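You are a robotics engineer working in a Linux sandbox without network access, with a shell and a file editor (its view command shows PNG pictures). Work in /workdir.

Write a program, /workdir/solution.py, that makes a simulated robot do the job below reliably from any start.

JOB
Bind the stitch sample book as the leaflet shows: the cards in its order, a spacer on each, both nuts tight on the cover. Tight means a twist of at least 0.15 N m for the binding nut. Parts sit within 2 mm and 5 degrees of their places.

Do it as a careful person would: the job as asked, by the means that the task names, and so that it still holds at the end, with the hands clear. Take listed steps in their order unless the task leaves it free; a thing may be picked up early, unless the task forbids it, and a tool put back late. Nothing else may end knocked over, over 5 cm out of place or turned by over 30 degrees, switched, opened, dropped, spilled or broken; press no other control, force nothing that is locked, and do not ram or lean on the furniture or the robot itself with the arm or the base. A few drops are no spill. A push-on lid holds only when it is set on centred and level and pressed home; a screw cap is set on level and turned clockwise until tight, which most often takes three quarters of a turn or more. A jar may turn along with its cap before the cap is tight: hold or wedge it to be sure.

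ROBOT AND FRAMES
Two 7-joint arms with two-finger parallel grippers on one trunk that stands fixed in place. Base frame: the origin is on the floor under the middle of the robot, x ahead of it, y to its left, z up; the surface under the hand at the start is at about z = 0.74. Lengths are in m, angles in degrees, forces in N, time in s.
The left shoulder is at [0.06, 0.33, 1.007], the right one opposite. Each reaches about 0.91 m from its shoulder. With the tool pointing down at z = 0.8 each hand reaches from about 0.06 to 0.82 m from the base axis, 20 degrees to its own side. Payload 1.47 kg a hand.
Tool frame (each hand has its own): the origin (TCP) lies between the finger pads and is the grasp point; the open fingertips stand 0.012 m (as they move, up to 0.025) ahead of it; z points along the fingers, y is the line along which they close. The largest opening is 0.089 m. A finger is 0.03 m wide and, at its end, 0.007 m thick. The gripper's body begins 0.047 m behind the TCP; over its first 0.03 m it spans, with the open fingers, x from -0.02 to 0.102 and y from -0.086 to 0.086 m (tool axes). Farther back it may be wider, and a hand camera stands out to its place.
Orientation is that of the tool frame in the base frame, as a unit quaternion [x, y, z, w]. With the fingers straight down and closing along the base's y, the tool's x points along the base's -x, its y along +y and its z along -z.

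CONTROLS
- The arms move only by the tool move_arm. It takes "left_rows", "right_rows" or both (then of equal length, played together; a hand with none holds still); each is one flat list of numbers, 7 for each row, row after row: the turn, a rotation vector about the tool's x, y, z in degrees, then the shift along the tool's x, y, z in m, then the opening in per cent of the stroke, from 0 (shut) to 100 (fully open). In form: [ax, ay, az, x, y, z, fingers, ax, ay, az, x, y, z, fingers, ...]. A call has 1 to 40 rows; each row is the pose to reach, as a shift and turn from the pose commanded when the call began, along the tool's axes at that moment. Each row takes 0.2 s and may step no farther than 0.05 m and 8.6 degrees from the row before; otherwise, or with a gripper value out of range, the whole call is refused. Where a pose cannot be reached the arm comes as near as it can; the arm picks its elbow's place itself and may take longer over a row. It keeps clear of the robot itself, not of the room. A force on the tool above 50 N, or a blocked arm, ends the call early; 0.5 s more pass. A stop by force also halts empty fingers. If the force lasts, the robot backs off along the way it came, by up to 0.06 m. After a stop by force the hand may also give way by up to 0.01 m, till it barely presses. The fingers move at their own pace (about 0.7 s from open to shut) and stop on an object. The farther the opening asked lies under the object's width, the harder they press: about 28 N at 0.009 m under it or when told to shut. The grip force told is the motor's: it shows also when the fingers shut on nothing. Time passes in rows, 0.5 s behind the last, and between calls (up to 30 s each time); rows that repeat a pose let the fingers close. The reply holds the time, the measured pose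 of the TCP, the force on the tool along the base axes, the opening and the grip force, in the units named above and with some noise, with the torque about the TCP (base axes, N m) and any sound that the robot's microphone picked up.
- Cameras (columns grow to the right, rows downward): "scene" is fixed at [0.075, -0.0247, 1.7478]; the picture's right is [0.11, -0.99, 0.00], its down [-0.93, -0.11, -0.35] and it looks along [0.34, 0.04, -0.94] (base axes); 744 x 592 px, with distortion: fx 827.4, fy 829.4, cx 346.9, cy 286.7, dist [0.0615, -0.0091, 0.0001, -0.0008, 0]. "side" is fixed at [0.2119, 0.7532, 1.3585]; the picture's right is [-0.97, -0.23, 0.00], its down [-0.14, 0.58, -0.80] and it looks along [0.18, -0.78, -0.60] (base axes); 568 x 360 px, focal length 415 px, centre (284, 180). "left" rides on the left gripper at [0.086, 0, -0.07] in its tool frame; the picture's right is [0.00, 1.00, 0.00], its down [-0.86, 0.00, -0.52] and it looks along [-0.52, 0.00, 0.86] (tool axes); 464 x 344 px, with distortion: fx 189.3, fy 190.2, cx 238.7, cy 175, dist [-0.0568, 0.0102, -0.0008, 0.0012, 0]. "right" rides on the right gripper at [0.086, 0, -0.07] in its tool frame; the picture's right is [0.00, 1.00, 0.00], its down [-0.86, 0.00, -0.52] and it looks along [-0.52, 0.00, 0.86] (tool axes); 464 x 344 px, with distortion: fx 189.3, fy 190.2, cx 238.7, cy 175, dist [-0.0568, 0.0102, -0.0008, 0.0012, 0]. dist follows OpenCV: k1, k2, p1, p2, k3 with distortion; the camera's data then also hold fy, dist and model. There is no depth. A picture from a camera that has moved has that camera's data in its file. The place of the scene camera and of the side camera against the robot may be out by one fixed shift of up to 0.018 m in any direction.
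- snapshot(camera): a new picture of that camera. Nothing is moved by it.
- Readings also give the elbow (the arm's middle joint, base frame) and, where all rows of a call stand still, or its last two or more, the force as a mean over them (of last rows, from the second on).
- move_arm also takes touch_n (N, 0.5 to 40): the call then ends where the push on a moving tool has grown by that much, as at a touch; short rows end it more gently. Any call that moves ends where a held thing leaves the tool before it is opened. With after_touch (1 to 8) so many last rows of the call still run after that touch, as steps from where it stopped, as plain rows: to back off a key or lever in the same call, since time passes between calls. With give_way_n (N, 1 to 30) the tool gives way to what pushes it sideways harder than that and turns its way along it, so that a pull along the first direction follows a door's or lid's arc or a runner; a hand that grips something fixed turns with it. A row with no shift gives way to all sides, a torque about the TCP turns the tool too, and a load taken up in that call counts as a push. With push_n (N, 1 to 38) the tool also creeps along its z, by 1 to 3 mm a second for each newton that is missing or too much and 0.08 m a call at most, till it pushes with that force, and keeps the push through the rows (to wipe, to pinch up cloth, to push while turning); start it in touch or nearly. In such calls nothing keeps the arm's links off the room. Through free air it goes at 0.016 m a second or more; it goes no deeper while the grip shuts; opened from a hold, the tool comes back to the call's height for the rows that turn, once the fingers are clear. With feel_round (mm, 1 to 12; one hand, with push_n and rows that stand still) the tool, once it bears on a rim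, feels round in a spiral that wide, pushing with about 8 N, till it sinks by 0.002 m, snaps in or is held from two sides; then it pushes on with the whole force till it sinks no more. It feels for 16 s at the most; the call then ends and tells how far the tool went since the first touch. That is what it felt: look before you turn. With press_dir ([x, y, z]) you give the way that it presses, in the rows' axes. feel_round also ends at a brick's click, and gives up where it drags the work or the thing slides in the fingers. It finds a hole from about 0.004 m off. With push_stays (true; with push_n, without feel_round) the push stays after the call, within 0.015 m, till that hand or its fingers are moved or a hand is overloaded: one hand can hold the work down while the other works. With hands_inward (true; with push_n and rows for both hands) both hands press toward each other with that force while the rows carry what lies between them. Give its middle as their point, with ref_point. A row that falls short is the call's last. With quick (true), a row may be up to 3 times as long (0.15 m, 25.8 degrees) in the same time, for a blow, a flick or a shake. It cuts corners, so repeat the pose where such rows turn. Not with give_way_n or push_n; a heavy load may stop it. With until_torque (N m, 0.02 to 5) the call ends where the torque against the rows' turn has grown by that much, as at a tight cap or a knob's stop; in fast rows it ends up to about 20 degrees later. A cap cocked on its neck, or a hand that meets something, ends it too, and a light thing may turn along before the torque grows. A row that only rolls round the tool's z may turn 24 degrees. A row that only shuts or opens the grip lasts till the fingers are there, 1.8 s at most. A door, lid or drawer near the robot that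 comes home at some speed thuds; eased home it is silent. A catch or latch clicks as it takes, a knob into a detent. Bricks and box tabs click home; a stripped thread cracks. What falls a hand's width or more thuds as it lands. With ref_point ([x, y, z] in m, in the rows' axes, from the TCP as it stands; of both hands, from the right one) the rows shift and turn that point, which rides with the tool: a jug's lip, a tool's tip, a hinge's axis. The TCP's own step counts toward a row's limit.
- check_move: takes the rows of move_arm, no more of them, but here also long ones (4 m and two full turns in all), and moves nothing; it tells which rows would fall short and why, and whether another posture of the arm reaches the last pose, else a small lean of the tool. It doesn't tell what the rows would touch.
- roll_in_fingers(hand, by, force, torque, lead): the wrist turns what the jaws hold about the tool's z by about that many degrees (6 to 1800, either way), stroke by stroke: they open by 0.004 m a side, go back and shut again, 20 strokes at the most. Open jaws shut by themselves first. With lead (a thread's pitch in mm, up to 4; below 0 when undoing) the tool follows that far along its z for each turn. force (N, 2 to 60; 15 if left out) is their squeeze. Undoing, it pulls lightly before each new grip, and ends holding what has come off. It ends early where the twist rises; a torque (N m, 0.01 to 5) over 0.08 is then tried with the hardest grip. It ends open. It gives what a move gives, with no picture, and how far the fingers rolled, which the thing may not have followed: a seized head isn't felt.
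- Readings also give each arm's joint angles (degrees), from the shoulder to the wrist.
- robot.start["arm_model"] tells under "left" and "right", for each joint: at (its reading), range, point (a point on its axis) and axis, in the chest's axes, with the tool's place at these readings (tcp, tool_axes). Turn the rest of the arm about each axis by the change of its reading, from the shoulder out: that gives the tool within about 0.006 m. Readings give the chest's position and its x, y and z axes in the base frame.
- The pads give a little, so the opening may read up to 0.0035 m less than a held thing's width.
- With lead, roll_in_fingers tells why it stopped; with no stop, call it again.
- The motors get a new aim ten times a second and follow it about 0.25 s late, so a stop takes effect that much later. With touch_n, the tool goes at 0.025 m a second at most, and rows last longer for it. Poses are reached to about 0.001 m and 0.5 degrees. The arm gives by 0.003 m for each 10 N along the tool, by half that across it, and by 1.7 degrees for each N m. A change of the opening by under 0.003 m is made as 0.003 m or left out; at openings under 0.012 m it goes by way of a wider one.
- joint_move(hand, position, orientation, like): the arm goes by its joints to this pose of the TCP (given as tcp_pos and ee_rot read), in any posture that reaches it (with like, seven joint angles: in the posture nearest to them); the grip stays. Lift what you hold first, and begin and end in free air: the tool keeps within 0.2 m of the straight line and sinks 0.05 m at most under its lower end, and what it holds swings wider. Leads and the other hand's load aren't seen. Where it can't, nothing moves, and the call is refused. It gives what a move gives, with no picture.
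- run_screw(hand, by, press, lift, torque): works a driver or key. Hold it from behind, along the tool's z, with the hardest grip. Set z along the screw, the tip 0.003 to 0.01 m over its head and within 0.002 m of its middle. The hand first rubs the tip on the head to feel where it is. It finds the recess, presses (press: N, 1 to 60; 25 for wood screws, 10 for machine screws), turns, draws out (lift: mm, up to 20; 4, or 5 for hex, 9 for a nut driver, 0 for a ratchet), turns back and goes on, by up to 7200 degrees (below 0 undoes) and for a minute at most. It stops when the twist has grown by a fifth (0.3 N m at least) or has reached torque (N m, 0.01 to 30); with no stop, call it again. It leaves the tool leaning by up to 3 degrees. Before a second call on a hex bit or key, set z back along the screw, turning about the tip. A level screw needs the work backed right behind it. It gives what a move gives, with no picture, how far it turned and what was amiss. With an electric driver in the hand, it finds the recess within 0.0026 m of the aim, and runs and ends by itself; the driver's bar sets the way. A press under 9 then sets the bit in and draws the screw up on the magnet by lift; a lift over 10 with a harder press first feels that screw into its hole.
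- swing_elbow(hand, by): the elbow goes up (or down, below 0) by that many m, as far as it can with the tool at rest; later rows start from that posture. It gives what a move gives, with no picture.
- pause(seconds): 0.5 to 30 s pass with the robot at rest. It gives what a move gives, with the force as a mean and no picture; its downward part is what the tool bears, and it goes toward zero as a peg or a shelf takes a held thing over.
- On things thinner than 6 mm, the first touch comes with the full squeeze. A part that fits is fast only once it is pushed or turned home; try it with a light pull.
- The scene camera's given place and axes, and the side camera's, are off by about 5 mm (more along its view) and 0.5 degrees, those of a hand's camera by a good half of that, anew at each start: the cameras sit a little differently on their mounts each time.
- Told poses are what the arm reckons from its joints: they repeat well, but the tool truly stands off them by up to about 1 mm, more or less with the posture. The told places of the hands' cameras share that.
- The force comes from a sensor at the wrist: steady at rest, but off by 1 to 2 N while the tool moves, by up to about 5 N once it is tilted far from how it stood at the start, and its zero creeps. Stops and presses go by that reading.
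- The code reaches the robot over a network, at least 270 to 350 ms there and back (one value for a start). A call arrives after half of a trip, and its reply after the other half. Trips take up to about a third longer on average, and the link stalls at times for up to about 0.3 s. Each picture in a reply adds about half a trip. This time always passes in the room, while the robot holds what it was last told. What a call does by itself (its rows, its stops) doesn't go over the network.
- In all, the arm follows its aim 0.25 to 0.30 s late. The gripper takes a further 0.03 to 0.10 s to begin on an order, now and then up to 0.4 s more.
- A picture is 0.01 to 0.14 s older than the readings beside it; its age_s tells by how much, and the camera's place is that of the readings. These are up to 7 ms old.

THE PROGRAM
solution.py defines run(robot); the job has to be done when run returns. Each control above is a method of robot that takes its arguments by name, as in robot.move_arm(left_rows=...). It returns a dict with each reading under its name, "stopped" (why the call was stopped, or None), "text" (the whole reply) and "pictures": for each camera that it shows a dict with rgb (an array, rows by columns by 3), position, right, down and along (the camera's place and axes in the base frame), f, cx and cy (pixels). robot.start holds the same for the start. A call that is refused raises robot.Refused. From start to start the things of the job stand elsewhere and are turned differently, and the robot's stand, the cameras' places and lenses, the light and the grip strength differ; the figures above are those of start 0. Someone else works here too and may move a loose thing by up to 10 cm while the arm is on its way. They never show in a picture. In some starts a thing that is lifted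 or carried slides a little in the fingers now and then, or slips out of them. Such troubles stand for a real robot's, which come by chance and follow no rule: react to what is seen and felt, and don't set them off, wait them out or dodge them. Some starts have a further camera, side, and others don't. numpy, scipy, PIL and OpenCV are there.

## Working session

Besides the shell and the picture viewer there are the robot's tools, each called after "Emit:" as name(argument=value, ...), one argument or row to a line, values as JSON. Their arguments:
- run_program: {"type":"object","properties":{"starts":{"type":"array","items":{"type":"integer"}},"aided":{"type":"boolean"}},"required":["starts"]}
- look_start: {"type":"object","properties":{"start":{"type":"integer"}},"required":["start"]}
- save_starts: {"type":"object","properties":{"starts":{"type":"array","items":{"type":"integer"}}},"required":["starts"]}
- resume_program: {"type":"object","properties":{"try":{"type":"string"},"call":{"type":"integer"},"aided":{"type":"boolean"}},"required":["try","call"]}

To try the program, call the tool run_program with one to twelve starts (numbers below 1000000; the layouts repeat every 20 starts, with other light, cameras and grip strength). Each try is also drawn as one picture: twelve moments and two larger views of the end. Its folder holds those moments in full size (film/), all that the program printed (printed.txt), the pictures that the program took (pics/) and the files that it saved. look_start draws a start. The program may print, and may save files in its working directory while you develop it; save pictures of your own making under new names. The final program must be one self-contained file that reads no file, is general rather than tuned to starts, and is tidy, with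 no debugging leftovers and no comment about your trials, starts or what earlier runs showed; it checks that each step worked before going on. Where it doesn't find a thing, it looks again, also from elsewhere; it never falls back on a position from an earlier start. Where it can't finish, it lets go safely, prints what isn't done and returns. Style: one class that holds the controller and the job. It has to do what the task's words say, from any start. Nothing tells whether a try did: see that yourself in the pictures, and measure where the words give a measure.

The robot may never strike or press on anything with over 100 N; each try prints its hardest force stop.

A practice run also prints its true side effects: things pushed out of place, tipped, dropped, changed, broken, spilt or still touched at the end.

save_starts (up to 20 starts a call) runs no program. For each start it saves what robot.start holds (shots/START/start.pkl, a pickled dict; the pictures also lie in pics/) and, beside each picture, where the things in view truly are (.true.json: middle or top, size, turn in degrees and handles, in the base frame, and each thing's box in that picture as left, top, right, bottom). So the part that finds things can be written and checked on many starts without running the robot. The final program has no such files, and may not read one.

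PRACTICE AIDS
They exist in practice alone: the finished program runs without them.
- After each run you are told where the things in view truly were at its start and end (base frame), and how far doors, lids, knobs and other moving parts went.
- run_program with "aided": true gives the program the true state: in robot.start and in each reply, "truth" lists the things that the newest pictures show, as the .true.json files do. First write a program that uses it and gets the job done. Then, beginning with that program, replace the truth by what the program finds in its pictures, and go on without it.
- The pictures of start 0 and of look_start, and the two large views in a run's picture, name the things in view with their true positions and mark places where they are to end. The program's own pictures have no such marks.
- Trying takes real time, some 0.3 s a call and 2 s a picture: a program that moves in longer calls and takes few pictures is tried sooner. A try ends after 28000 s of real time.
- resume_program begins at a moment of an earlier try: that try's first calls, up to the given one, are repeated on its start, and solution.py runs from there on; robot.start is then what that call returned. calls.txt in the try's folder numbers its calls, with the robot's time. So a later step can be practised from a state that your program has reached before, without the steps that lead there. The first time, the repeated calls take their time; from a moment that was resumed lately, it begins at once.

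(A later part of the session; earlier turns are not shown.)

Emit:
run_program(
  starts=[1,17,18,12,4,6,0,2,8,10],
)

```text
start 1: the program ran to its end; ended at 1286 s after 560 calls; force stops 0; side effects: none; picture: runs/018_start1/film.png
truly, at the start (base frame, m): sample card middle [0.348, -0.325, 0.758], turned -90.0 degrees; spacer strip middle [0.38, 0.07, 0.756], turned 0.0 degrees; sample card middle [0.548, 0.245, 0.758], turned -90.0 degrees; spacer strip middle [0.38, 0.015, 0.756], turned 0.0 degrees; sample card middle [0.548, -0.325, 0.758], turned -90.0 degrees; spacer strip middle [0.38, -0.04, 0.756], turned 0.0 degrees; sample card middle [0.348, 0.245, 0.758], turned -90.0 degrees; spacer strip middle [0.38, -0.095, 0.756], turned 0.0 degrees; sample card middle [0.448, 0.245, 0.758], turned -90.0 degrees; spacer strip middle [0.38, -0.15, 0.756], turned 0.0 degrees; front cover middle [0.448, -0.325, 0.756], turned -90.0 degrees; binding nut middle [0.627, 0.071, 0.746], turned 130.0 degrees; binding nut middle [0.541, -0.205, 0.752], turned 87.0 degrees; book parts board middle [0.448, -0.04, 0.747], turned -90.0 degrees; back cover middle [0.523, -0.04, 0.768], turned -90.0 degrees; sample book leaflet middle [0.769, 0.064, 0.873], turned -88.0 degrees
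truly, at the end (base frame, m): sample card middle [0.523, -0.039, 0.753], turned -90.0 degrees; spacer strip middle [0.544, -0.039, 0.76], turned -90.0 degrees; sample card middle [0.523, -0.039, 0.759], turned -90.0 degrees; spacer strip middle [0.544, -0.039, 0.772], turned -90.0 degrees; sample card middle [0.523, -0.04, 0.765], turned -90.0 degrees; spacer strip middle [0.543, -0.039, 0.766], turned 90.0 degrees; sample card middle [0.525, -0.04, 0.771], turned -90.0 degrees; spacer strip middle [0.473, -0.049, 0.747], turned 87.0 degrees; sample card middle [0.525, -0.039, 0.777], turned -90.0 degrees; spacer strip middle [0.544, -0.039, 0.754], turned 90.0 degrees; front cover middle [0.448, -0.325, 0.756], turned -90.0 degrees; binding nut middle [0.627, 0.071, 0.746], turned 130.0 degrees; binding nut middle [0.541, -0.205, 0.752], turned 87.0 degrees; teal stitched napkin middle [0.636, 0.552, 0.741], its own corners [[0.768, 0.431, 0.741], [0.759, 0.675, 0.742], [0.512, 0.668, 0.741], [0.521, 0.425, 0.743]], 100% lying open
Stopped because a spacer would not go onto the posts. Not done: spacer 5, the front cover, the first nut, the second nut, trying the first nut again.
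wall 2290.7432823181152 epoch 1798150264.193971

start 17: the program ran to its end; ended at 1664 s after 737 calls; force stops 0; side effects: none; picture: runs/018_start17/film.png
truly, at the start (base frame, m): sample card middle [0.448, -0.225, 0.758], turned -90.0 degrees; spacer strip middle [0.48, 0.17, 0.756], turned 0.0 degrees; sample card middle [0.648, 0.345, 0.758], turned -90.0 degrees; spacer strip middle [0.48, 0.115, 0.756], turned 0.0 degrees; sample card middle [0.648, -0.225, 0.758], turned -90.0 degrees; spacer strip middle [0.48, 0.06, 0.756], turned 0.0 degrees; sample card middle [0.448, 0.345, 0.758], turned -90.0 degrees; spacer strip middle [0.48, 0.005, 0.756], turned 0.0 degrees; sample card middle [0.548, 0.345, 0.758], turned -90.0 degrees; spacer strip middle [0.48, -0.05, 0.756], turned 0.0 degrees; front cover middle [0.548, -0.225, 0.756], turned -90.0 degrees; binding nut middle [0.692, 0.071, 0.752], turned 116.0 degrees; binding nut middle [0.734, -0.153, 0.746], turned 103.0 degrees; book parts board middle [0.548, 0.06, 0.747], turned -90.0 degrees; back cover middle [0.623, 0.06, 0.768], turned -90.0 degrees
truly, at the end (base frame, m): sample card middle [0.624, 0.059, 0.753], turned -90.0 degrees; sample card middle [0.624, 0.06, 0.759], turned -90.0 degrees; spacer strip middle [0.632, 0.047, 0.781], turned 90.0 degrees; sample card middle [0.624, 0.06, 0.765], turned -90.0 degrees; sample card middle [0.624, 0.059, 0.771], turned -89.0 degrees; sample card middle [0.624, 0.059, 0.777], turned -89.0 degrees; front cover middle [0.548, -0.225, 0.756], turned -90.0 degrees; binding nut middle [0.692, 0.071, 0.752], turned 116.0 degrees; binding nut middle [0.734, -0.153, 0.746], turned 103.0 degrees
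Stopped because a spacer would not go onto the posts. Not done: spacer 5, the front cover, the first nut, the second nut, trying the first nut again.
wall 2882.0387423038483 epoch 1798150232.0690145

start 18: the program ran to its end; ended at 564 s after 232 calls; force stops 0; side effects: none; picture: runs/018_start18/film.png
truly, at the start (base frame, m): sample card middle [0.448, -0.275, 0.758], turned -90.0 degrees; spacer strip middle [0.48, 0.12, 0.756], turned 0.0 degrees; sample card middle [0.648, 0.295, 0.758], turned -90.0 degrees; spacer strip middle [0.48, 0.065, 0.756], turned 0.0 degrees; sample card middle [0.648, -0.275, 0.758], turned -90.0 degrees; spacer strip middle [0.48, 0.01, 0.756], turned 0.0 degrees; sample card middle [0.448, 0.295, 0.758], turned -90.0 degrees; spacer strip middle [0.48, -0.045, 0.756], turned 0.0 degrees; sample card middle [0.548, 0.295, 0.758], turned -90.0 degrees; spacer strip middle [0.48, -0.1, 0.756], turned 0.0 degrees; front cover middle [0.548, -0.275, 0.756], turned -90.0 degrees; binding nut middle [0.714, 0.033, 0.75], turned -117.0 degrees; binding nut middle [0.679, -0.161, 0.752], turned -21.0 degrees; book parts board middle [0.548, 0.01, 0.747], turned -90.0 degrees; back cover middle [0.623, 0.01, 0.768], turned -90.0 degrees
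truly, at the end (base frame, m): sample card middle [0.624, 0.01, 0.753], turned -90.0 degrees; spacer strip middle [0.48, 0.12, 0.756], turned 0.0 degrees; sample card middle [0.599, -0.018, 0.758], turned -90.0 degrees; spacer strip middle [0.48, 0.065, 0.756], turned 0.0 degrees; sample card middle [0.648, -0.275, 0.758], turned -90.0 degrees; spacer strip middle [0.48, 0.01, 0.756], turned 0.0 degrees; sample card middle [0.448, 0.295, 0.758], turned -90.0 degrees; spacer strip middle [0.48, -0.045, 0.756], turned 0.0 degrees; sample card middle [0.548, 0.295, 0.758], turned -90.0 degrees; spacer strip middle [0.644, 0.01, 0.754], turned -90.0 degrees; front cover middle [0.548, -0.275, 0.756], turned -90.0 degrees; binding nut middle [0.714, 0.033, 0.75], turned -117.0 degrees; binding nut middle [0.679, -0.161, 0.752], turned -21.0 degrees
Stopped because a card would not go onto the posts. Not done: card 2, spacer 2, card 3, spacer 3, card 4, spacer 4, card 5, spacer 5, the front cover, the first
wall 893.0529389381409 epoch 1798150233.0040748

start 12: the program ran to its end; ended at 1704 s after 739 calls; force stops 0; side effects: none; picture: runs/018_start12/film.png
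truly, at the start (base frame, m): sample card middle [0.398, -0.275, 0.758], turned -90.0 degrees; spacer strip middle [0.43, 0.12, 0.756], turned 0.0 degrees; sample card middle [0.598, 0.295, 0.758], turned -90.0 degrees; spacer strip middle [0.43, 0.065, 0.756], turned 0.0 degrees; sample card middle [0.598, -0.275, 0.758], turned -90.0 degrees; spacer strip middle [0.43, 0.01, 0.756], turned 0.0 degrees; sample card middle [0.398, 0.295, 0.758], turned -90.0 degrees; spacer strip middle [0.43, -0.045, 0.756], turned 0.0 degrees; sample card middle [0.498, 0.295, 0.758], turned -90.0 degrees; spacer strip middle [0.43, -0.1, 0.756], turned 0.0 degrees; front cover middle [0.498, -0.275, 0.756], turned -90.0 degrees; binding nut middle [0.652, 0.027, 0.752], turned -78.0 degrees; binding nut middle [0.641, -0.159, 0.752], turned 105.0 degrees; book parts board middle [0.498, 0.01, 0.747], turned -90.0 degrees; back cover middle [0.573, 0.01, 0.768], turned -90.0 degrees; sample book leaflet middle [0.796, 0.077, 0.873], turned -87.0 degrees
truly, at the end (base frame, m): sample card middle [0.575, 0.01, 0.753], turned -90.0 degrees; spacer strip middle [0.427, 0.121, 0.756], turned 0.0 degrees; sample card middle [0.575, 0.01, 0.759], turned -90.0 degrees; spacer strip middle [0.426, 0.065, 0.757], turned 0.0 degrees; sample card middle [0.575, 0.011, 0.765], turned -90.0 degrees; spacer strip middle [0.595, 0.011, 0.766], turned -90.0 degrees; sample card middle [0.512, 0.048, 0.755], turned -89.0 degrees; spacer strip middle [0.595, 0.01, 0.76], turned 90.0 degrees; sample card middle [0.499, 0.295, 0.758], turned -90.0 degrees; spacer strip middle [0.595, 0.01, 0.754], turned 90.0 degrees; front cover middle [0.498, -0.275, 0.756], turned -90.0 degrees; binding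 nut middle [0.653, 0.027, 0.752], turned -78.0 degrees; binding nut middle [0.642, -0.159, 0.752], turned 105.0 degrees
Stopped because a card is nowhere to be seen. Not done: card 4, spacer 4, card 5, spacer 5, the front cover, the first nut, the second nut, trying the first nut
wall 2566.320567846298 epoch 1798150233.530447

start 4: the program ran to its end; ended at 1255 s after 554 calls; force stops 0; side effects: none; picture: runs/018_start4/film.png
truly, at the start (base frame, m): sample card middle [0.298, -0.375, 0.758], turned -90.0 degrees; spacer strip middle [0.33, 0.02, 0.756], turned 0.0 degrees; sample card middle [0.498, 0.195, 0.758], turned -90.0 degrees; spacer strip middle [0.33, -0.035, 0.756], turned 0.0 degrees; sample card middle [0.498, -0.375, 0.758], turned -90.0 degrees; spacer strip middle [0.33, -0.09, 0.756], turned 0.0 degrees; sample card middle [0.298, 0.195, 0.758], turned -90.0 degrees; spacer strip middle [0.33, -0.145, 0.756], turned 0.0 degrees; sample card middle [0.398, 0.195, 0.758], turned -90.0 degrees; spacer strip middle [0.33, -0.2, 0.756], turned 0.0 degrees; front cover middle [0.398, -0.375, 0.756], turned -90.0 degrees; binding nut middle [0.566, 0.14, 0.747], turned -35.0 degrees; binding nut middle [0.33, -0.27, 0.752], turned 144.0 degrees; book parts board middle [0.398, -0.09, 0.747], turned -90.0 degrees; back cover middle [0.473, -0.09, 0.768], turned -90.0 degrees; sample book leaflet middle [0.716, -0.14, 0.873], turned -80.0 degrees
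truly, at the end (base frame, m): sample card middle [0.473, -0.089, 0.753], turned -90.0 degrees; spacer strip middle [0.448, 0.076, 0.747], turned -179.0 degrees; sample card middle [0.473, -0.089, 0.759], turned -90.0 degrees; spacer strip middle [0.493, -0.09, 0.772], turned -90.0 degrees; sample card middle [0.474, -0.09, 0.765], turned -90.0 degrees; spacer strip middle [0.494, -0.09, 0.766], turned -90.0 degrees; sample card middle [0.474, -0.09, 0.771], turned -90.0 degrees; spacer strip middle [0.493, -0.09, 0.76], turned -90.0 degrees; sample card middle [0.473, -0.089, 0.777], turned -90.0 degrees; spacer strip middle [0.493, -0.089, 0.754], turned -90.0 degrees; front cover middle [0.398, -0.375, 0.756], turned -90.0 degrees; binding nut middle [0.566, 0.14, 0.747], turned -35.0 degrees; binding nut middle [0.33, -0.27, 0.752], turned 144.0 degrees; teal stitched napkin middle [0.586, 0.502, 0.741], its own corners [[0.718, 0.38, 0.741], [0.709, 0.624, 0.742], [0.463, 0.618, 0.741], [0.471, 0.374, 0.743]], 100% lying open; book parts board middle [0.398, -0.09, 0.747], turned -90.0 degrees; back cover middle [0.474, -0.09, 0.768], turned -90.0 degrees
Stopped because a spacer would not go onto the posts. Not done: spacer 5, the front cover, the first nut, the second nut, trying the first nut again.
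wall 1833.188242673874 epoch 1798150266.6686344

start 6: the program ran to its end; ended at 1090 s after 465 calls; force stops 0; side effects: none; picture: runs/018_start6/film.png
truly, at the start (base frame, m): sample card middle [0.348, -0.425, 0.758], turned -90.0 degrees; spacer strip middle [0.38, -0.03, 0.756], turned 0.0 degrees; sample card middle [0.548, 0.145, 0.758], turned -90.0 degrees; spacer strip middle [0.38, -0.085, 0.756], turned 0.0 degrees; sample card middle [0.548, -0.425, 0.758], turned -90.0 degrees; spacer strip middle [0.38, -0.14, 0.756], turned 0.0 degrees; sample card middle [0.348, 0.145, 0.758], turned -90.0 degrees; spacer strip middle [0.38, -0.195, 0.756], turned 0.0 degrees; sample card middle [0.448, 0.145, 0.758], turned -90.0 degrees; spacer strip middle [0.38, -0.25, 0.756], turned 0.0 degrees; front cover middle [0.448, -0.425, 0.756], turned -90.0 degrees; binding nut middle [0.614, -0.168, 0.749], turned 149.0 degrees; binding nut middle [0.591, -0.265, 0.752], turned 125.0 degrees; book parts board middle [0.448, -0.14, 0.747], turned -90.0 degrees; back cover middle [0.523, -0.14, 0.768], turned -90.0 degrees; sample book leaflet middle [0.765, -0.169, 0.873], turned -82.0 degrees
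truly, at the end (base frame, m): sample card middle [0.522, -0.14, 0.753], turned -90.0 degrees; spacer strip middle [0.543, -0.14, 0.761], turned 90.0 degrees; sample card middle [0.522, -0.14, 0.761], turned -90.0 degrees; spacer strip middle [0.542, -0.14, 0.769], turned -90.0 degrees; sample card middle [0.522, -0.14, 0.767], turned -90.0 degrees; spacer strip middle [0.542, -0.141, 0.754], turned -90.0 degrees; sample card middle [0.348, 0.145, 0.758], turned -90.0 degrees; spacer strip middle [0.532, -0.14, 0.77], turned 90.0 degrees; sample card middle [0.448, 0.145, 0.758], turned -90.0 degrees; spacer strip middle [0.432, -0.218, 0.752], turned 30.0 degrees; front cover middle [0.448, -0.425, 0.756], turned -90.0 degrees; binding nut middle [0.614, -0.168, 0.749], turned 150.0 degrees; binding nut middle [0.591, -0.265, 0.752], turned 125.0 degrees; book parts board middle [0.448, -0.14, 0.747], turned -90.0 degrees; back cover middle [0.522, -0.14, 0.768], turned -90.0 degrees; teal stitched napkin middle [0.636, 0.452, 0.741], its own corners [[0.768, 0.331, 0.741], [0.759, 0.575, 0.742], [0.512, 0.568, 0.741], [0.521, 0.325, 0.743]], 100% lying open
Stopped because a spacer would not go onto the posts. Not done: spacer 3, card 4, spacer 4, card 5, spacer 5, the front cover, the first nut, the second nut, tr
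wall 2176.514501094818 epoch 1798150233.3041868

start 0: the program ran to its end; ended at 960 s after 438 calls; force stops 0; side effects: none; picture: runs/018_start0/film.png
truly, at the start (base frame, m): sample card middle [0.348, -0.275, 0.758], turned -90.0 degrees; spacer strip middle [0.38, 0.12, 0.756], turned 0.0 degrees; sample card middle [0.548, 0.295, 0.758], turned -90.0 degrees; spacer strip middle [0.38, 0.065, 0.756], turned 0.0 degrees; sample card middle [0.548, -0.275, 0.758], turned -90.0 degrees; spacer strip middle [0.38, 0.01, 0.756], turned 0.0 degrees; sample card middle [0.348, 0.295, 0.758], turned -90.0 degrees; spacer strip middle [0.38, -0.045, 0.756], turned 0.0 degrees; sample card middle [0.448, 0.295, 0.758], turned -90.0 degrees; spacer strip middle [0.38, -0.1, 0.756], turned 0.0 degrees; front cover middle [0.448, -0.275, 0.756], turned -90.0 degrees; binding nut middle [0.604, 0.235, 0.752], turned -105.0 degrees; binding nut middle [0.335, -0.134, 0.752], turned -99.0 degrees; book parts board middle [0.448, 0.01, 0.747], turned -90.0 degrees; sample book leaflet middle [0.747, -0.022, 0.873], turned -90.0 degrees; back cover middle [0.523, 0.01, 0.768], turned -90.0 degrees
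truly, at the end (base frame, m): sample card middle [0.524, 0.01, 0.753], turned -90.0 degrees; spacer strip middle [0.544, 0.011, 0.76], turned -90.0 degrees; sample card middle [0.524, 0.011, 0.759], turned -90.0 degrees; spacer strip middle [0.544, 0.01, 0.772], turned -90.0 degrees; sample card middle [0.524, 0.01, 0.765], turned -90.0 degrees; spacer strip middle [0.544, 0.011, 0.778], turned -90.0 degrees; sample card middle [0.524, 0.01, 0.771], turned -90.0 degrees; spacer strip middle [0.544, 0.011, 0.766], turned 90.0 degrees; sample card middle [0.524, 0.011, 0.777], turned -90.0 degrees; spacer strip middle [0.544, 0.011, 0.754], turned 90.0 degrees; front cover middle [0.524, 0.011, 0.781], turned -90.0 degrees; binding nut middle [0.544, 0.06, 0.789], turned -151.0 degrees; binding nut middle [0.544, -0.04, 0.789], turned -161.0 degrees
The book is bound and both nuts are tight.
wall 1738.6574878692627 epoch 1798150296.4988358

start 2: the program ran to its end; ended at 1261 s after 610 calls; force stops 0; side effects: none; picture: runs/018_start2/film.png
truly, at the start (base frame, m): sample card middle [0.398, -0.375, 0.758], turned -90.0 degrees; spacer strip middle [0.43, 0.02, 0.756], turned 0.0 degrees; sample card middle [0.598, 0.195, 0.758], turned -90.0 degrees; spacer strip middle [0.43, -0.035, 0.756], turned 0.0 degrees; sample card middle [0.598, -0.375, 0.758], turned -90.0 degrees; spacer strip middle [0.43, -0.09, 0.756], turned 0.0 degrees; sample card middle [0.398, 0.195, 0.758], turned -90.0 degrees; spacer strip middle [0.43, -0.145, 0.756], turned 0.0 degrees; sample card middle [0.498, 0.195, 0.758], turned -90.0 degrees; spacer strip middle [0.43, -0.2, 0.756], turned 0.0 degrees; front cover middle [0.498, -0.375,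 0.756], turned -90.0 degrees; binding nut middle [0.665, 0.117, 0.749], turned 150.0 degrees; binding nut middle [0.398, -0.257, 0.752], turned 63.0 degrees; book parts board middle [0.498, -0.09, 0.747], turned -90.0 degrees; back cover middle [0.573, -0.09, 0.768], turned -90.0 degrees; sample book leaflet middle [0.821, -0.174, 0.873], turned -91.0 degrees
truly, at the end (base frame, m): sample card middle [0.574, -0.085, 0.755], turned -90.0 degrees; spacer strip middle [0.433, 0.023, 0.765], turned -6.0 degrees; sample card middle [0.574, 0.049, 0.751], turned 180.0 degrees; spacer strip middle [0.43, -0.035, 0.756], turned 0.0 degrees; sample card middle [0.598, -0.375, 0.758], turned -90.0 degrees; spacer strip middle [0.43, -0.09, 0.756], turned 0.0 degrees; sample card middle [0.398, 0.195, 0.758], turned -90.0 degrees; spacer strip middle [0.43, -0.146, 0.756], turned 1.0 degrees; sample card middle [0.498, 0.195, 0.758], turned -90.0 degrees; spacer strip middle [0.594, -0.085, 0.756], turned 90.0 degrees; front cover middle [0.498, -0.375, 0.756], turned -90.0 degrees; binding nut middle [0.665, 0.117, 0.749], turned 150.0 degrees; binding nut middle [0.398, -0.257, 0.752], turned 63.0 degrees; book parts board middle [0.498, -0.09, 0.747], turned -90.0 degrees
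Stopped because a card would not go onto the posts. Not done: card 2, spacer 2, card 3, spacer 3, card 4, spacer 4, card 5, spacer 5, the front cover, the first
wall 1870.9651234149933 epoch 1798150265.5956767

start 8: the program ran to its end; ended at 1188 s after 585 calls; force stops 0; side effects: none; picture: runs/018_start8/film.png
truly, at the start (base frame, m): sample card middle [0.398, -0.325, 0.758], turned -90.0 degrees; spacer strip middle [0.43, 0.07, 0.756], turned 0.0 degrees; sample card middle [0.598, 0.245, 0.758], turned -90.0 degrees; spacer strip middle [0.43, 0.015, 0.756], turned 0.0 degrees; sample card middle [0.598, -0.325, 0.758], turned -90.0 degrees; spacer strip middle [0.43, -0.04, 0.756], turned 0.0 degrees; sample card middle [0.398, 0.245, 0.758], turned -90.0 degrees; spacer strip middle [0.43, -0.095, 0.756], turned 0.0 degrees; sample card middle [0.498, 0.245, 0.758], turned -90.0 degrees; spacer strip middle [0.43, -0.15, 0.756], turned 0.0 degrees; front cover middle [0.498, -0.325, 0.756], turned -90.0 degrees; binding nut middle [0.631, 0.108, 0.752], turned 89.0 degrees; binding nut middle [0.324, -0.025, 0.746], turned 64.0 degrees; book parts board middle [0.498, -0.04, 0.747], turned -90.0 degrees; back cover middle [0.573, -0.04, 0.768], turned -90.0 degrees; sample book leaflet middle [0.808, -0.119, 0.873], turned -93.0 degrees
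truly, at the end (base frame, m): sample card middle [0.573, -0.041, 0.753], turned -91.0 degrees; spacer strip middle [0.593, -0.04, 0.76], turned 89.0 degrees; sample card middle [0.573, -0.039, 0.759], turned -91.0 degrees; spacer strip middle [0.593, -0.04, 0.772], turned 89.0 degrees; sample card middle [0.573, -0.04, 0.765], turned -91.0 degrees; spacer strip middle [0.594, -0.039, 0.778], turned 89.0 degrees; sample card middle [0.573, -0.04, 0.771], turned -91.0 degrees; spacer strip middle [0.593, -0.04, 0.766], turned -91.0 degrees; sample card middle [0.574, -0.04, 0.777], turned -90.0 degrees; spacer strip middle [0.593, -0.041, 0.754], turned -91.0 degrees; front cover middle [0.574, -0.04, 0.781], turned -90.0 degrees; binding nut middle [0.591, 0.095, 0.757], turned 107.0 degrees; binding nut middle [0.593, -0.09, 0.789], turned 39.0 degrees
Stopped because a nut would not go down its post. Not done: the second nut, trying the first nut again.
wall 1986.2343125343323 epoch 1798150266.7233033

start 10: the program ran to its end; ended at 683 s after 278 calls; force stops 0; side effects: none; picture: runs/018_start10/film.png
truly, at the start (base frame, m): sample card middle [0.348, -0.275, 0.758], turned -90.0 degrees; spacer strip middle [0.38, 0.12, 0.756], turned 0.0 degrees; sample card middle [0.548, 0.295, 0.758], turned -90.0 degrees; spacer strip middle [0.38, 0.065, 0.756], turned 0.0 degrees; sample card middle [0.548, -0.275, 0.758], turned -90.0 degrees; spacer strip middle [0.38, 0.01, 0.756], turned 0.0 degrees; sample card middle [0.348, 0.295, 0.758], turned -90.0 degrees; spacer strip middle [0.38, -0.045, 0.756], turned 0.0 degrees; sample card middle [0.448, 0.295, 0.758], turned -90.0 degrees; spacer strip middle [0.38, -0.1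, 0.756], turned 0.0 degrees; front cover middle [0.448, -0.275, 0.756], turned -90.0 degrees; binding nut middle [0.619, 0.073, 0.747], turned 120.0 degrees; binding nut middle [0.587, -0.142, 0.752], turned 41.0 degrees; book parts board middle [0.448, 0.01, 0.747], turned -90.0 degrees; back cover middle [0.523, 0.01, 0.768], turned -90.0 degrees
truly, at the end (base frame, m): sample card middle [0.522, 0.011, 0.753], turned -90.0 degrees; spacer strip middle [0.542, 0.01, 0.757], turned -90.0 degrees; sample card middle [0.548, 0.295, 0.758], turned -90.0 degrees; spacer strip middle [0.542, 0.01, 0.76], turned -90.0 degrees; sample card middle [0.548, -0.275, 0.758], turned -90.0 degrees; spacer strip middle [0.38, 0.01, 0.756], turned 0.0 degrees; sample card middle [0.348, 0.295, 0.758], turned -90.0 degrees; spacer strip middle [0.38, -0.045, 0.756], turned 0.0 degrees; sample card middle [0.448, 0.295, 0.758], turned -90.0 degrees; spacer strip middle [0.531, 0.011, 0.757], turned 90.0 degrees; front cover middle [0.448, -0.275, 0.756], turned -90.0 degrees; binding nut middle [0.619, 0.073, 0.747], turned 120.0 degrees; binding nut middle [0.587, -0.142, 0.752], turned 41.0 degrees
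Stopped because a spacer would not go onto the posts. Not done: spacer 1, card 2, spacer 2, card 3, spacer 3, card 4, spacer 4, card 5, spacer 5, the front cove
wall 1078.9754400253296 epoch 1798150297.3814378
```

```bash
cd /workdir; ls; wc -l src/*; cat build.sh; cat exp/d1.py
```

```text
__pycache__
build.sh
dev
exp
pics
runs
shots
solution.py
src
src_v1
src_v2
start0
v
  457 src/a_vision.py
  248 src/b_find.py
 1027 src/c_job.py
   88 src/z_dev.py
 1820 total
#!/bin/bash
# usage: build.sh clean | build.sh dev [stop stage]
cd /workdir
if [ "$1" = clean ]; then cat src/a_vision.py src/b_find.py src/c_job.py | grep -v '# DEV$' > solution.py
else cat src/a_vision.py src/b_find.py src/c_job.py src/z_dev.py > solution.py; echo "STOP_AT = '$2'" >> solution.py; fi
python3 -m py_compile solution.py && wc -l solution.py

class Dropper(Binder):
    def __init__(self, robot):
        super().__init__(robot)
        self.rng = np.random.default_rng(int(abs(np.sum(robot.start['pictures']['scene']['position'])) * 1e6) + SEED)
        self.done = set()

    def maybe(self, key, p):
        if key not in self.done:
            self.done.add(key)
            if self.rng.random() < p:
                DROP.append(min(0.97, self.rng.uniform(0.25, 1.1)))
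                print('DROPPING', key, 't%.0f' % self.readings['clock'])

    def thread_on(self):
        self.maybe(self.layers, P_FLAT)
        return super().thread_on()

    def set_nut(self):
        self.maybe(20 + len(self.fastened), P_NUT)
        return super().set_nut()

make = Dropper
```

```bash
cd /workdir; sed -n 1,420p src/c_job.py
```

```text
# ---------------------------------------------------------------- ways to grip

DOWN = turn('x', 180)
JAW_ROOM = 0.007            # between each open finger and the part
SQUEEZE = 0.007             # the fingers are told to shut this much under its width
NUT_GRIP = shift(z=fingertip(NUT.width) - 0.007) @ DOWN     # the pose of a well held nut in the tool frame


def flat_grasps(part, depth):
    """Ways to take a flat part: by its long edges, or by its faces if it stands steeply.

    Each gives the tool's pose at full depth, how much of that depth it can spare, and a cost.
    An awkward one is only good for laying the part down somewhere else.
    """
    shape, pose = part.shape, part.pose
    sine, cosine = np.abs(unit(pose[2, 1:3]))
    steep, width = sine > 0.77, shape.width * cosine + shape.height * sine
    edge = (shape.width * sine * (1 if steep else -1) + shape.height * cosine) / 2
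    depth, least = (0.014, 0.006) if steep else (depth, 0.002)
    for along, half, lean in itertools.product((0, 12, -12, 24, -24, 40, -40, 58, -58), (0, 180), (0, 6, -6, 10, -10, 14, -14)):
        place = carried(pose, (along * MM, 0, -shape.height / 2)) + (0, 0, edge)
        tool = shift(*place) @ turn('z', yaw_of(pose) + half) @ DOWN @ turn('y', lean)
        slant = abs(tool[:3, 2] @ pose[:3, 0])
        yield SimpleNamespace(
            pose=tool @ shift(z=depth - 0.0075 * slant - fingertip(width)), width=width, spare=depth - least + 0.004 * slant,
            awkward=abs(along) > 30 or slant > 0.3 or sine > (0.2 if shape is SPACER else 0.09),
            cost=0.008 * abs(along) + 0.02 * abs(lean) + 1.2 * slant)


def nut_grasps(part):
    """The same for a nut. One that lies tilted is taken by the ends of its level diameter."""
    axis, tilted = part.pose[:3, 2], tilt_of(part.pose) > 20
    heading = np.arctan2(axis[1], axis[0]) / DEG if tilted else 0
    yaws = (0, 15, -15, 180, 165, 195) if tilted else range(0, 360, 15)
    for yaw, lean, aside in itertools.product(yaws, (0, 12, -12, 24, -24), (0, 7, -7)):
        tool = shift(*(part.pose @ KNOB)[:3, 3]) @ turn('z', heading + yaw) @ DOWN @ turn('y', lean)
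        yield SimpleNamespace(
            pose=tool @ shift(aside * MM, 0, -(NUT_GRIP @ KNOB)[2, 3]), width=NUT.width, spare=0.003,
            awkward=bool(part.stray or lean or aside),
            cost=0.02 * abs(lean) + 0.08 * abs(aside) + 0.3 * (tilted and yaw % 180 != 0))


# ---------------------------------------------------------------- the controller and the job

HANDS = {'left': 1, 'right': -1}
ATTEMPTS = 16
EASY_POSTURE = (40, 30, -15, 90, 10, 65)    # the first six joints with the elbow up and the shoulder unwound
GRIPPER_HULL = np.vstack([box((-0.02,), (-0.086, 0.086), (-0.047,)), box((0.11,), (-0.03, 0.03), (-0.047, -0.11)),
                          box((-0.05,), (-0.05, 0.05), (-0.11,))])
LEAFLET_FOOT = box(steps(0.21, 0.003), np.arange(0, 0.06, 0.004), (0,))


def cheapest(options):
    return min(options, key=lambda option: option.cost, default=None)


class Binder:
    """Finds the parts, stacks them on the posts and tightens the nuts, with whichever hand is nearer."""

    def __init__(self, robot):
        self.robot, self.readings = robot, robot.start
        self.arms = {hand: self.describe_arm(hand) for hand in HANDS}
        self.hand = None        # the hand that is out at work
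        self.held = None        # the part that it holds, with its pose in the tool frame
        self.book = shift(z=TABLE_GUESS + TABLE_DEPTH)
        self.leaflet = None
        self.fixtures = JIG.top  # points on what is fixed to the board, in the book's frame
        self.loose = []         # the parts last seen lying about
        self.misses = []        # the tool's poses at grips that failed
        self.layers = 0         # how many parts are on the posts
        self.fastened = []      # the hand that tightened each nut, and its pose then in the book's frame
        self.to_do = (['finding the back cover', 'reading the leaflet']
                      + [f'{shape.name} {layer // 2 + 1}' for layer, shape in enumerate(LAYERS[:-1])]
                      + ['the front cover', 'the first nut', 'the second nut', 'trying the first nut again'])

    def describe_arm(self, hand):
        model, start = self.readings['arm_model'][hand], self.readings
        points, axis = np.array(model['point']), np.array(model['tool_axes'][2])
        wrist = points[5] - model['tcp']
        tool = self.measured(hand)
        return SimpleNamespace(
            shoulder=points[1] @ np.array(start['chest axes']) + start['chest position'],
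            span=np.linalg.norm(points[3] - points[1]) + np.linalg.norm(points[5] - points[3]),
            behind=wrist @ axis, aside=np.linalg.norm(np.cross(wrist, axis)),
            sense=np.sign(axis @ model['axis'][6]), aim=tool, gap=start[hand + '_finger_gap'],
            camera=inverse(tool) @ make_view(start['pictures'][hand]).camera, mount=np.eye(4),
            offset=np.eye(4), book=None)

    # ------------------------------------------------------------ what an arm can do

    @property
    def arm(self):
        return self.arms[self.hand]

    def reading(self, name):
        return self.readings[f'{self.hand}_{name}']

    def measured(self, hand):
        return frame(Rotation.from_quat(self.readings[hand + '_ee_rot']).as_matrix(), self.readings[hand + '_tcp_pos'])

    def reaches(self, hand, pose):
        arm = self.arms[hand]
        flange = carried(pose, (0, 0, arm.behind)) - arm.shoulder
        sideways = np.linalg.norm(np.cross(flange, pose[:3, 2]))
        return np.hypot(flange @ pose[:3, 2], sideways - arm.aside) < arm.span - 0.014

    def within_reach(self, hand, pose):
        """The pose drawn level toward the shoulder until the arm reaches it."""
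        toward = (self.arms[hand].shoulder - pose[:3, 3]) * (1, 1, 0)
        options = (shift(*toward * share) @ pose for share in np.arange(0, 0.6, 0.01))
        return next((option for option in options if self.reaches(hand, option)), pose)

    def wrist(self, hand):
        """The last joint's angle, counted clockwise as seen from above."""
        return self.arms[hand].sense * self.readings[hand + '_joint angles'][6]

    def wrist_plan(self, hand, start, wrist, goal):
        """The turn about the vertical between two poses that suits the last joint, and about where it ends."""
        arm = self.arms[hand]
        before, after = (np.arctan2(*(pose[:3, 3] - arm.shoulder)[1::-1]) / DEG for pose in (start, goal))
        short = wrapped(yaw_of(goal) - yaw_of(start))
        ends = {way: wrist + wrapped(after - before) - way for way in (short, short - 360, short + 360)}
        way = short if abs(ends[short]) < 175 else min(ends, key=lambda option: abs(ends[option]))
        return way, ends[way]

    def wrist_at(self, hand, pose):
        return self.wrist_plan(hand, self.arms[hand].aim, self.wrist(hand), pose)[1]

    def clears_leaflet(self, pose):
        if self.leaflet is None:
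            return True
        x, y, z = carried(inverse(self.leaflet) @ pose, GRIPPER_HULL).T
        return not ((np.abs(x) < 0.235) & (y < 0.33) & (z < 0.012) & (z > -0.2)).any()

    def feasible(self, hand, pose):
        return (self.reaches(hand, pose) and self.reaches(hand, shift(z=0.07) @ pose)
                and abs(self.wrist_at(hand, pose)) < 160 and self.clears_leaflet(pose))

    def viewpoint(self, pose):
        """The pose drawn back as far as the arm's reach and the leaflet demand."""
        pose = self.within_reach(self.hand, pose)
        while not self.clears_leaflet(pose):
            pose = shift(x=-0.01) @ pose
        return pose

    def easy_yaw(self, hand):
        """With this yaw the camera points to the middle, and the wrist has room to both sides."""
        return -90 * HANDS[hand]

    def wound_up(self):
        """Whether the shoulder has swung over to its other side, where the arm errs differently."""
        first, second, third = np.abs(self.reading('joint angles')[:3])
        return second > 15 and max(first, third) > 85

    def hands(self):
        """Both hands, the one at work first."""
        return sorted(HANDS, key=lambda hand: hand != self.hand)

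    # ------------------------------------------------------------ moving

    def play(self, rows, **options):
        """Plays rows of shift (m) and turn (rad) from the commanded pose, and keeps track of that pose."""
        arm, rows = self.arm, np.array(rows)
        opening = np.full((len(rows), 1), min(100.0, 100 * arm.gap / STROKE))
        flat = np.hstack([rows[:, 3:] / DEG, rows[:, :3], opening]).ravel().tolist()
        self.readings = self.robot.move_arm(**{self.hand + '_rows': flat}, **options)
        actual, aim = self.measured(self.hand), arm.aim @ twist(rows[-1])
        if self.readings['stopped']:
            ends = np.vstack([np.zeros(6), rows, 2 * rows[-1] - (rows[-2] if len(rows) > 1 else 0)])
            path = [arm.aim @ twist(first + share * (second - first))
                    for first, second in zip(ends, ends[1:]) for share in np.arange(0, 1, 0.1)]
            aim = min(path, key=lambda pose: np.linalg.norm(untwist(inverse(pose) @ actual) * np.repeat([1, 0.1], 3)))
        error = untwist(inverse(aim) @ actual)
        astray = np.linalg.norm(error[:3]) > 0.006 or np.linalg.norm(error[3:]) > 2.5 * DEG
        arm.aim = aim @ twist(error * (1 if astray else 0 if options else 0.2))
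        note('play', self, len(rows), error, options, astray)  # DEV
        return not self.readings['stopped'] and not astray

    def move(self, *goals, step=0.04, **options):
        """Moves through the poses, and tells whether it got there."""
        path, wrist = [self.arm.aim], self.wrist(self.hand)
        for goal in goals:
            start = path[-1]
            way, wrist = self.wrist_plan(self.hand, start, wrist, goal)
            lean = untwist(inverse(start) @ turn('z', -way) @ goal) * np.repeat([0, 1], 3)
            length = goal[:3, 3] - start[:3, 3]
            count = max(1, np.linalg.norm(length) / step, (abs(way) + np.linalg.norm(lean) / DEG) / 8)
            for share in np.linspace(0, 1, int(np.ceil(count)) + 1)[1:]:
                rotation = turn('z', way * share) @ start @ twist(lean * share)
                path.append(frame(rotation[:3, :3], start[:3, 3] + length * share))
        path = path[1:] + path[-1:] * (0 if options else 2)
        while path:
            rows = [untwist(inverse(self.arm.aim) @ pose) for pose in path[:40]]
            rows = list(itertools.takewhile(lambda row: np.linalg.norm(row[3:]) < 170 * DEG, rows))
            if not self.play(rows, **options):
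                return False
            path = path[len(rows):]
        return True

    def fly(self, goal):
        """Goes to a pose by way of a height that clears the posts."""
        start = self.arm.aim
        height = max(self.travel_height(), min(start[2, 3], goal[2, 3]))
        if self.held:
            lowest = body(self.held.shape, goal @ self.held.grip)[:, 2].min()
            height = max(height, goal[2, 3] + self.book[2, 3] + POST_HEIGHT + 0.012 - lowest)
        return self.move(*(at_height(pose, height) for pose in (start, goal) if pose[2, 3] < height - 0.002), goal)

    def travel(self, goal):
        """Flies to a pose. If the arm falls short or winds up on the way, it sets out anew from an easy posture."""
        if self.fly(goal) and not self.wound_up():
            return True
        if self.held and not self.holds():
            return False
        middle = [0.5, HANDS[self.hand] * 0.12, TABLE_GUESS + 0.2]
        if self.fly(frame(self.arm.aim[:3, :3], middle)):
            with contextlib.suppress(self.robot.Refused):
                self.readings = self.robot.joint_move(
                    hand=self.hand, position=middle, orientation=Rotation.from_matrix(goal[:3, :3]).as_quat().tolist(),
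                    like=[*EASY_POSTURE, float(self.arm.sense * self.wrist_at(self.hand, goal))])
                self.arm.aim = self.measured(self.hand)
                note('UNWOUND', self.reading('joint angles'), self.readings['stopped'])  # DEV
        return self.fly(goal)

    def travel_height(self):
        return self.book[2, 3] + POST_HEIGHT + 0.046

    def rise(self):
        if self.arm.aim[2, 3] < self.travel_height():
            self.move(at_height(self.arm.aim, self.travel_height()), step=0.015)

    def lower(self, goal, force, step=0.002):
        """Goes gently to a pose, stops at a touch, and tells how much height is left."""
        self.move(goal, step=step, touch_n=force)
        return self.measured(self.hand)[2, 3] - goal[2, 3]

    def roll(self, degrees, sink=0.0, rate=24.0, **options):
        """Sets the fingers, then turns the tool about its own axis while it goes ahead by sink."""
        shares = np.linspace(0, 1, int(np.ceil(abs(degrees) / rate)) + 1)
        return self.play([(0, 0, sink * share, 0, 0, degrees * DEG * share) for share in shares], **options)

    def fingers(self, gap):
        self.arm.gap = gap
        self.play(np.zeros((2, 6)))

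    def holds(self):
        gap = self.reading('finger_gap')
        return gap > 0.0006 and abs(gap - self.held.gap) < 0.0028 and self.reading('grip_force') > 3

    def touch(self, spots, force, yaws=(0, 90, 180, 270), reach=0.004):
        """Brings shut fingers down on the first of some spots on the book that suits an arm, and up to reach past it.
        Gives how far over the spot they met something."""
        for hand, spot in itertools.product(self.hands(), spots):
            tools = [shift(*spot) @ turn('z', yaw) @ DOWN @ shift(z=-fingertip(0)) for yaw in yaws]
            tools = [tool for tool in tools if self.feasible(hand, self.book @ tool)]
            if tools:
                self.use(hand)
                self.arm.gap = 0
                tool = min((self.book @ tool for tool in tools), key=lambda tool: -tool[:3, 0] @ self.arm.aim[:3, 0])
                if self.travel(at_height(tool, max(self.travel_height(), tool[2, 3] + 0.012))):
                    self.lower(shift(z=0.004) @ tool, force, 0.005)
                    return self.lower(shift(z=-reach) @ tool, force) - reach
        raise RuntimeError('the book is out of reach')

    def gauge(self, spot, force, references):
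        """Touches a spot on the book. If it seems off, a touch on a known height first takes out the arm's own error."""
        high = self.touch([spot], force)
        if 0.001 < abs(high) < 0.0045:
            error = self.touch(references, 2.5, (0, 180))
            note('REFERENCE', high * 1e3, error * 1e3)  # DEV
            if abs(error) < 0.0035:
                self.book = self.arm.book = shift(z=error) @ self.book
            high = self.touch([spot], force)
        return high

    def park(self):
        goal = shift(0.32, HANDS[self.hand] * 0.39, TABLE_GUESS + 0.27) @ turn('z', self.easy_yaw(self.hand)) @ DOWN
        if not self.fly(goal):
            self.travel(goal)

    def use(self, hand):
        """Makes this the hand at work, with the other one out of its way."""
        if hand != self.hand:
            self.hand = next(other for other in HANDS if other != hand)
            self.park()
            self.hand = hand
            if self.arm.book is not None:
                self.book = self.arm.book

    # ------------------------------------------------------------ looking

    def view_of(self, camera, picture):
        view = make_view(picture)
        if camera not in HANDS:
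            return view
        arm = self.arms[camera]
        view.tool, view.reading = arm.offset @ view.camera @ inverse(arm.camera), self.measured(camera)
        view.camera = view.tool @ arm.camera @ arm.mount
        return without(view, *gripper_bodies(view.tool, self.readings[camera + '_finger_gap']))

    def look(self, camera=None):
        camera = camera or self.hand
        return self.view_of(camera, self.robot.snapshot(camera=camera)['pictures'][camera])

    def look_from(self, pose):
        self.travel(self.viewpoint(pose))
        return self.look()

    def uncluttered(self, view):
        """The view without the nuts on the posts and the leaflet, whose drawings look much like the parts."""
        hidden = [body(NUT, self.nut_seat(post), 0.004) for post in range(len(self.fastened))]
        if self.leaflet is not None:
            hidden.append(carried(self.leaflet, box(steps(0.215, 0.043), np.linspace(0.006, 0.31, 9), (0,))))
        return without(view, *hidden)

    def overlook(self, hand, x, y, height):
        """A picture with the hand's camera high over a place."""
        self.use(hand)
        self.arm.gap = STROKE
        tool = turn('z', self.easy_yaw(hand)) @ DOWN @ turn('y', 12)
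        return self.look_from(shift(x, y, self.book[2, 3] + height) @ tool @ shift(x=-0.02))

    def outlooks(self):
        """Pictures of the work place, each from somewhere else."""
        x, y = self.book[:2, 3] if self.book[0, 3] else (0.5, 0.0)
        hands = self.hands()
        yield self.look('scene')
        for hand in hands:
            yield self.overlook(hand, x - 0.06, y + HANDS[hand] * 0.17, 0.2)
        self.park()
        yield self.look('scene')
        for hand, (ahead, aside) in itertools.product(hands[::-1], ((0.03, 0.0), (-0.18, 0.05), (-0.16, 0.28), (0.03, 0.28))):
            yield self.overlook(hand, x + ahead, np.clip(y + HANDS[hand] * aside, -0.45, 0.45), 0.15)

    # ------------------------------------------------------------ keeping track of the parts

    def seat(self, layer):
        return self.book @ shift(y=CARD.spine - LAYERS[layer].spine, z=(layer + 1) * CARD.height)

    def nut_seat(self, post):
        return self.seat(len(LAYERS) - 1) @ shift(POSTS[post], COVER.spine, NUT.height)

    def floor(self, points):
        """The height of the board, or of the table beside it, under each point."""
        places = carried(inverse(self.book), points)[:, :2]
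        on_board = ((places > BOARD[0]) & (places < BOARD[1])).all(1)
        return self.book[2, 3] - np.where(on_board, BOARD_DEPTH, TABLE_DEPTH)

    def obstacles(self, but=None):
        """Points on top of all that stands about."""
        things = [(self.book, self.fixtures)] + [(self.seat(layer), LAYERS[layer].top) for layer in range(self.layers)[-2:]]
        things += [(self.nut_seat(post), NUT.top) for post in range(len(self.fastened))]
        things += [(part.pose, part.shape.top) for part in self.loose if part is not but]
        return np.vstack([carried(*thing) for thing in [*things, (self.leaflet, LEAFLET_FOOT)]])

    def settle(self, part, slack):
        """Calls a part a stray unless it lies as parts are laid out, which tells its height exactly."""
        if part.shape is NUT:
            heights = self.floor(carried(part.pose, 1.1 * NUT_RIM[:, :3])) + NUT.height
            neat = np.ptp(heights) == 0 and part.pose[2, 2] > 0
        else:
            heights = [self.book[2, 3] + REST_HEIGHT]
            neat = abs((yaw_of(part.pose) - yaw_of(self.book) + 45) % 90 - 45) < 4
        part.stray = not (neat and tilt_of(part.pose) < 3 and abs(part.pose[2, 3] - heights[0]) < slack)
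        if not part.stray:
            part.pose = at_height(levelled(part.pose), heights[0])

    def survey(self, views, shape, near=None, tilted=False, slack=0.015):
        """Notes the loose parts of a shape that some views show near a pose, or anywhere, and gives them."""
        views = [self.uncluttered(view) for view in views]
        place, radius, count = ((0.5, 0.0), 0.5, 14) if near is None else (near[:2, 3], 0.13, 6)
        if shape is NUT:
            rises = range(-9, 43, 3) if len(views) > 1 else (0,)
            fits = find_nuts(views, (*place, self.book[2, 3] + 0.006), radius, count // 2 + 1, rises)
        else:
            fits = find_flat(views, shape, (*place, self.book[2, 3] + 0.008), radius, count, tilted)
        note('survey', shape.name, len(views), [(round(f.support, 2), untwist(f.pose), round(tilt_of(f.pose))) for f in fits])  # DEV
        for found in fits:
            self.settle(found, slack)
            self.loose = [part for part in self.loose if not self.same(part, found)]
        self.loose += fits
        return fits

    def suits(self, part, shape, colour):
        return part.shape is shape and (colour is None or np.linalg.norm(part.tint - colour) < 0.2)

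    def same(self, first, second):
        """Whether two sightings are of one part."""
        if not self.suits(first, second.shape, second.tint):
            return False
        if first.shape is SPACER:
            return in_line(first.pose, second.pose, 0.026, 12)
        return first.shape is not NUT or apart(first.pose, second.pose) < 0.026

    def forget(self, part):
        self.loose = [other for other in self.loose if other is not part]

    def known(self, shape, colour=None):
        return [part for part in self.loose if self.suits(part, shape, colour)]

    def seek(self, shape, colour, count):
        """The known loose parts of a kind; looks round until there are enough of them or no place is left."""
        outlooks = enumerate(self.outlooks())
        while len(self.known(shape, colour)) < count:
            number, view = next(outlooks, (0, None))
            if view is None:
                break
            self.survey([view], shape)
            if number > 2 and shape is not NUT and len(self.known(shape, colour)) < count:
                self.survey([view], shape, tilted=True)
        if not self.known(shape, colour):
            raise RuntimeError(f'a {shape.name} is nowhere to be seen')
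        return self.known(shape, colour)

    # ------------------------------------------------------------ getting ready

    def find_book(self, views):
        for view in itertools.chain(views, self.outlooks()):
```

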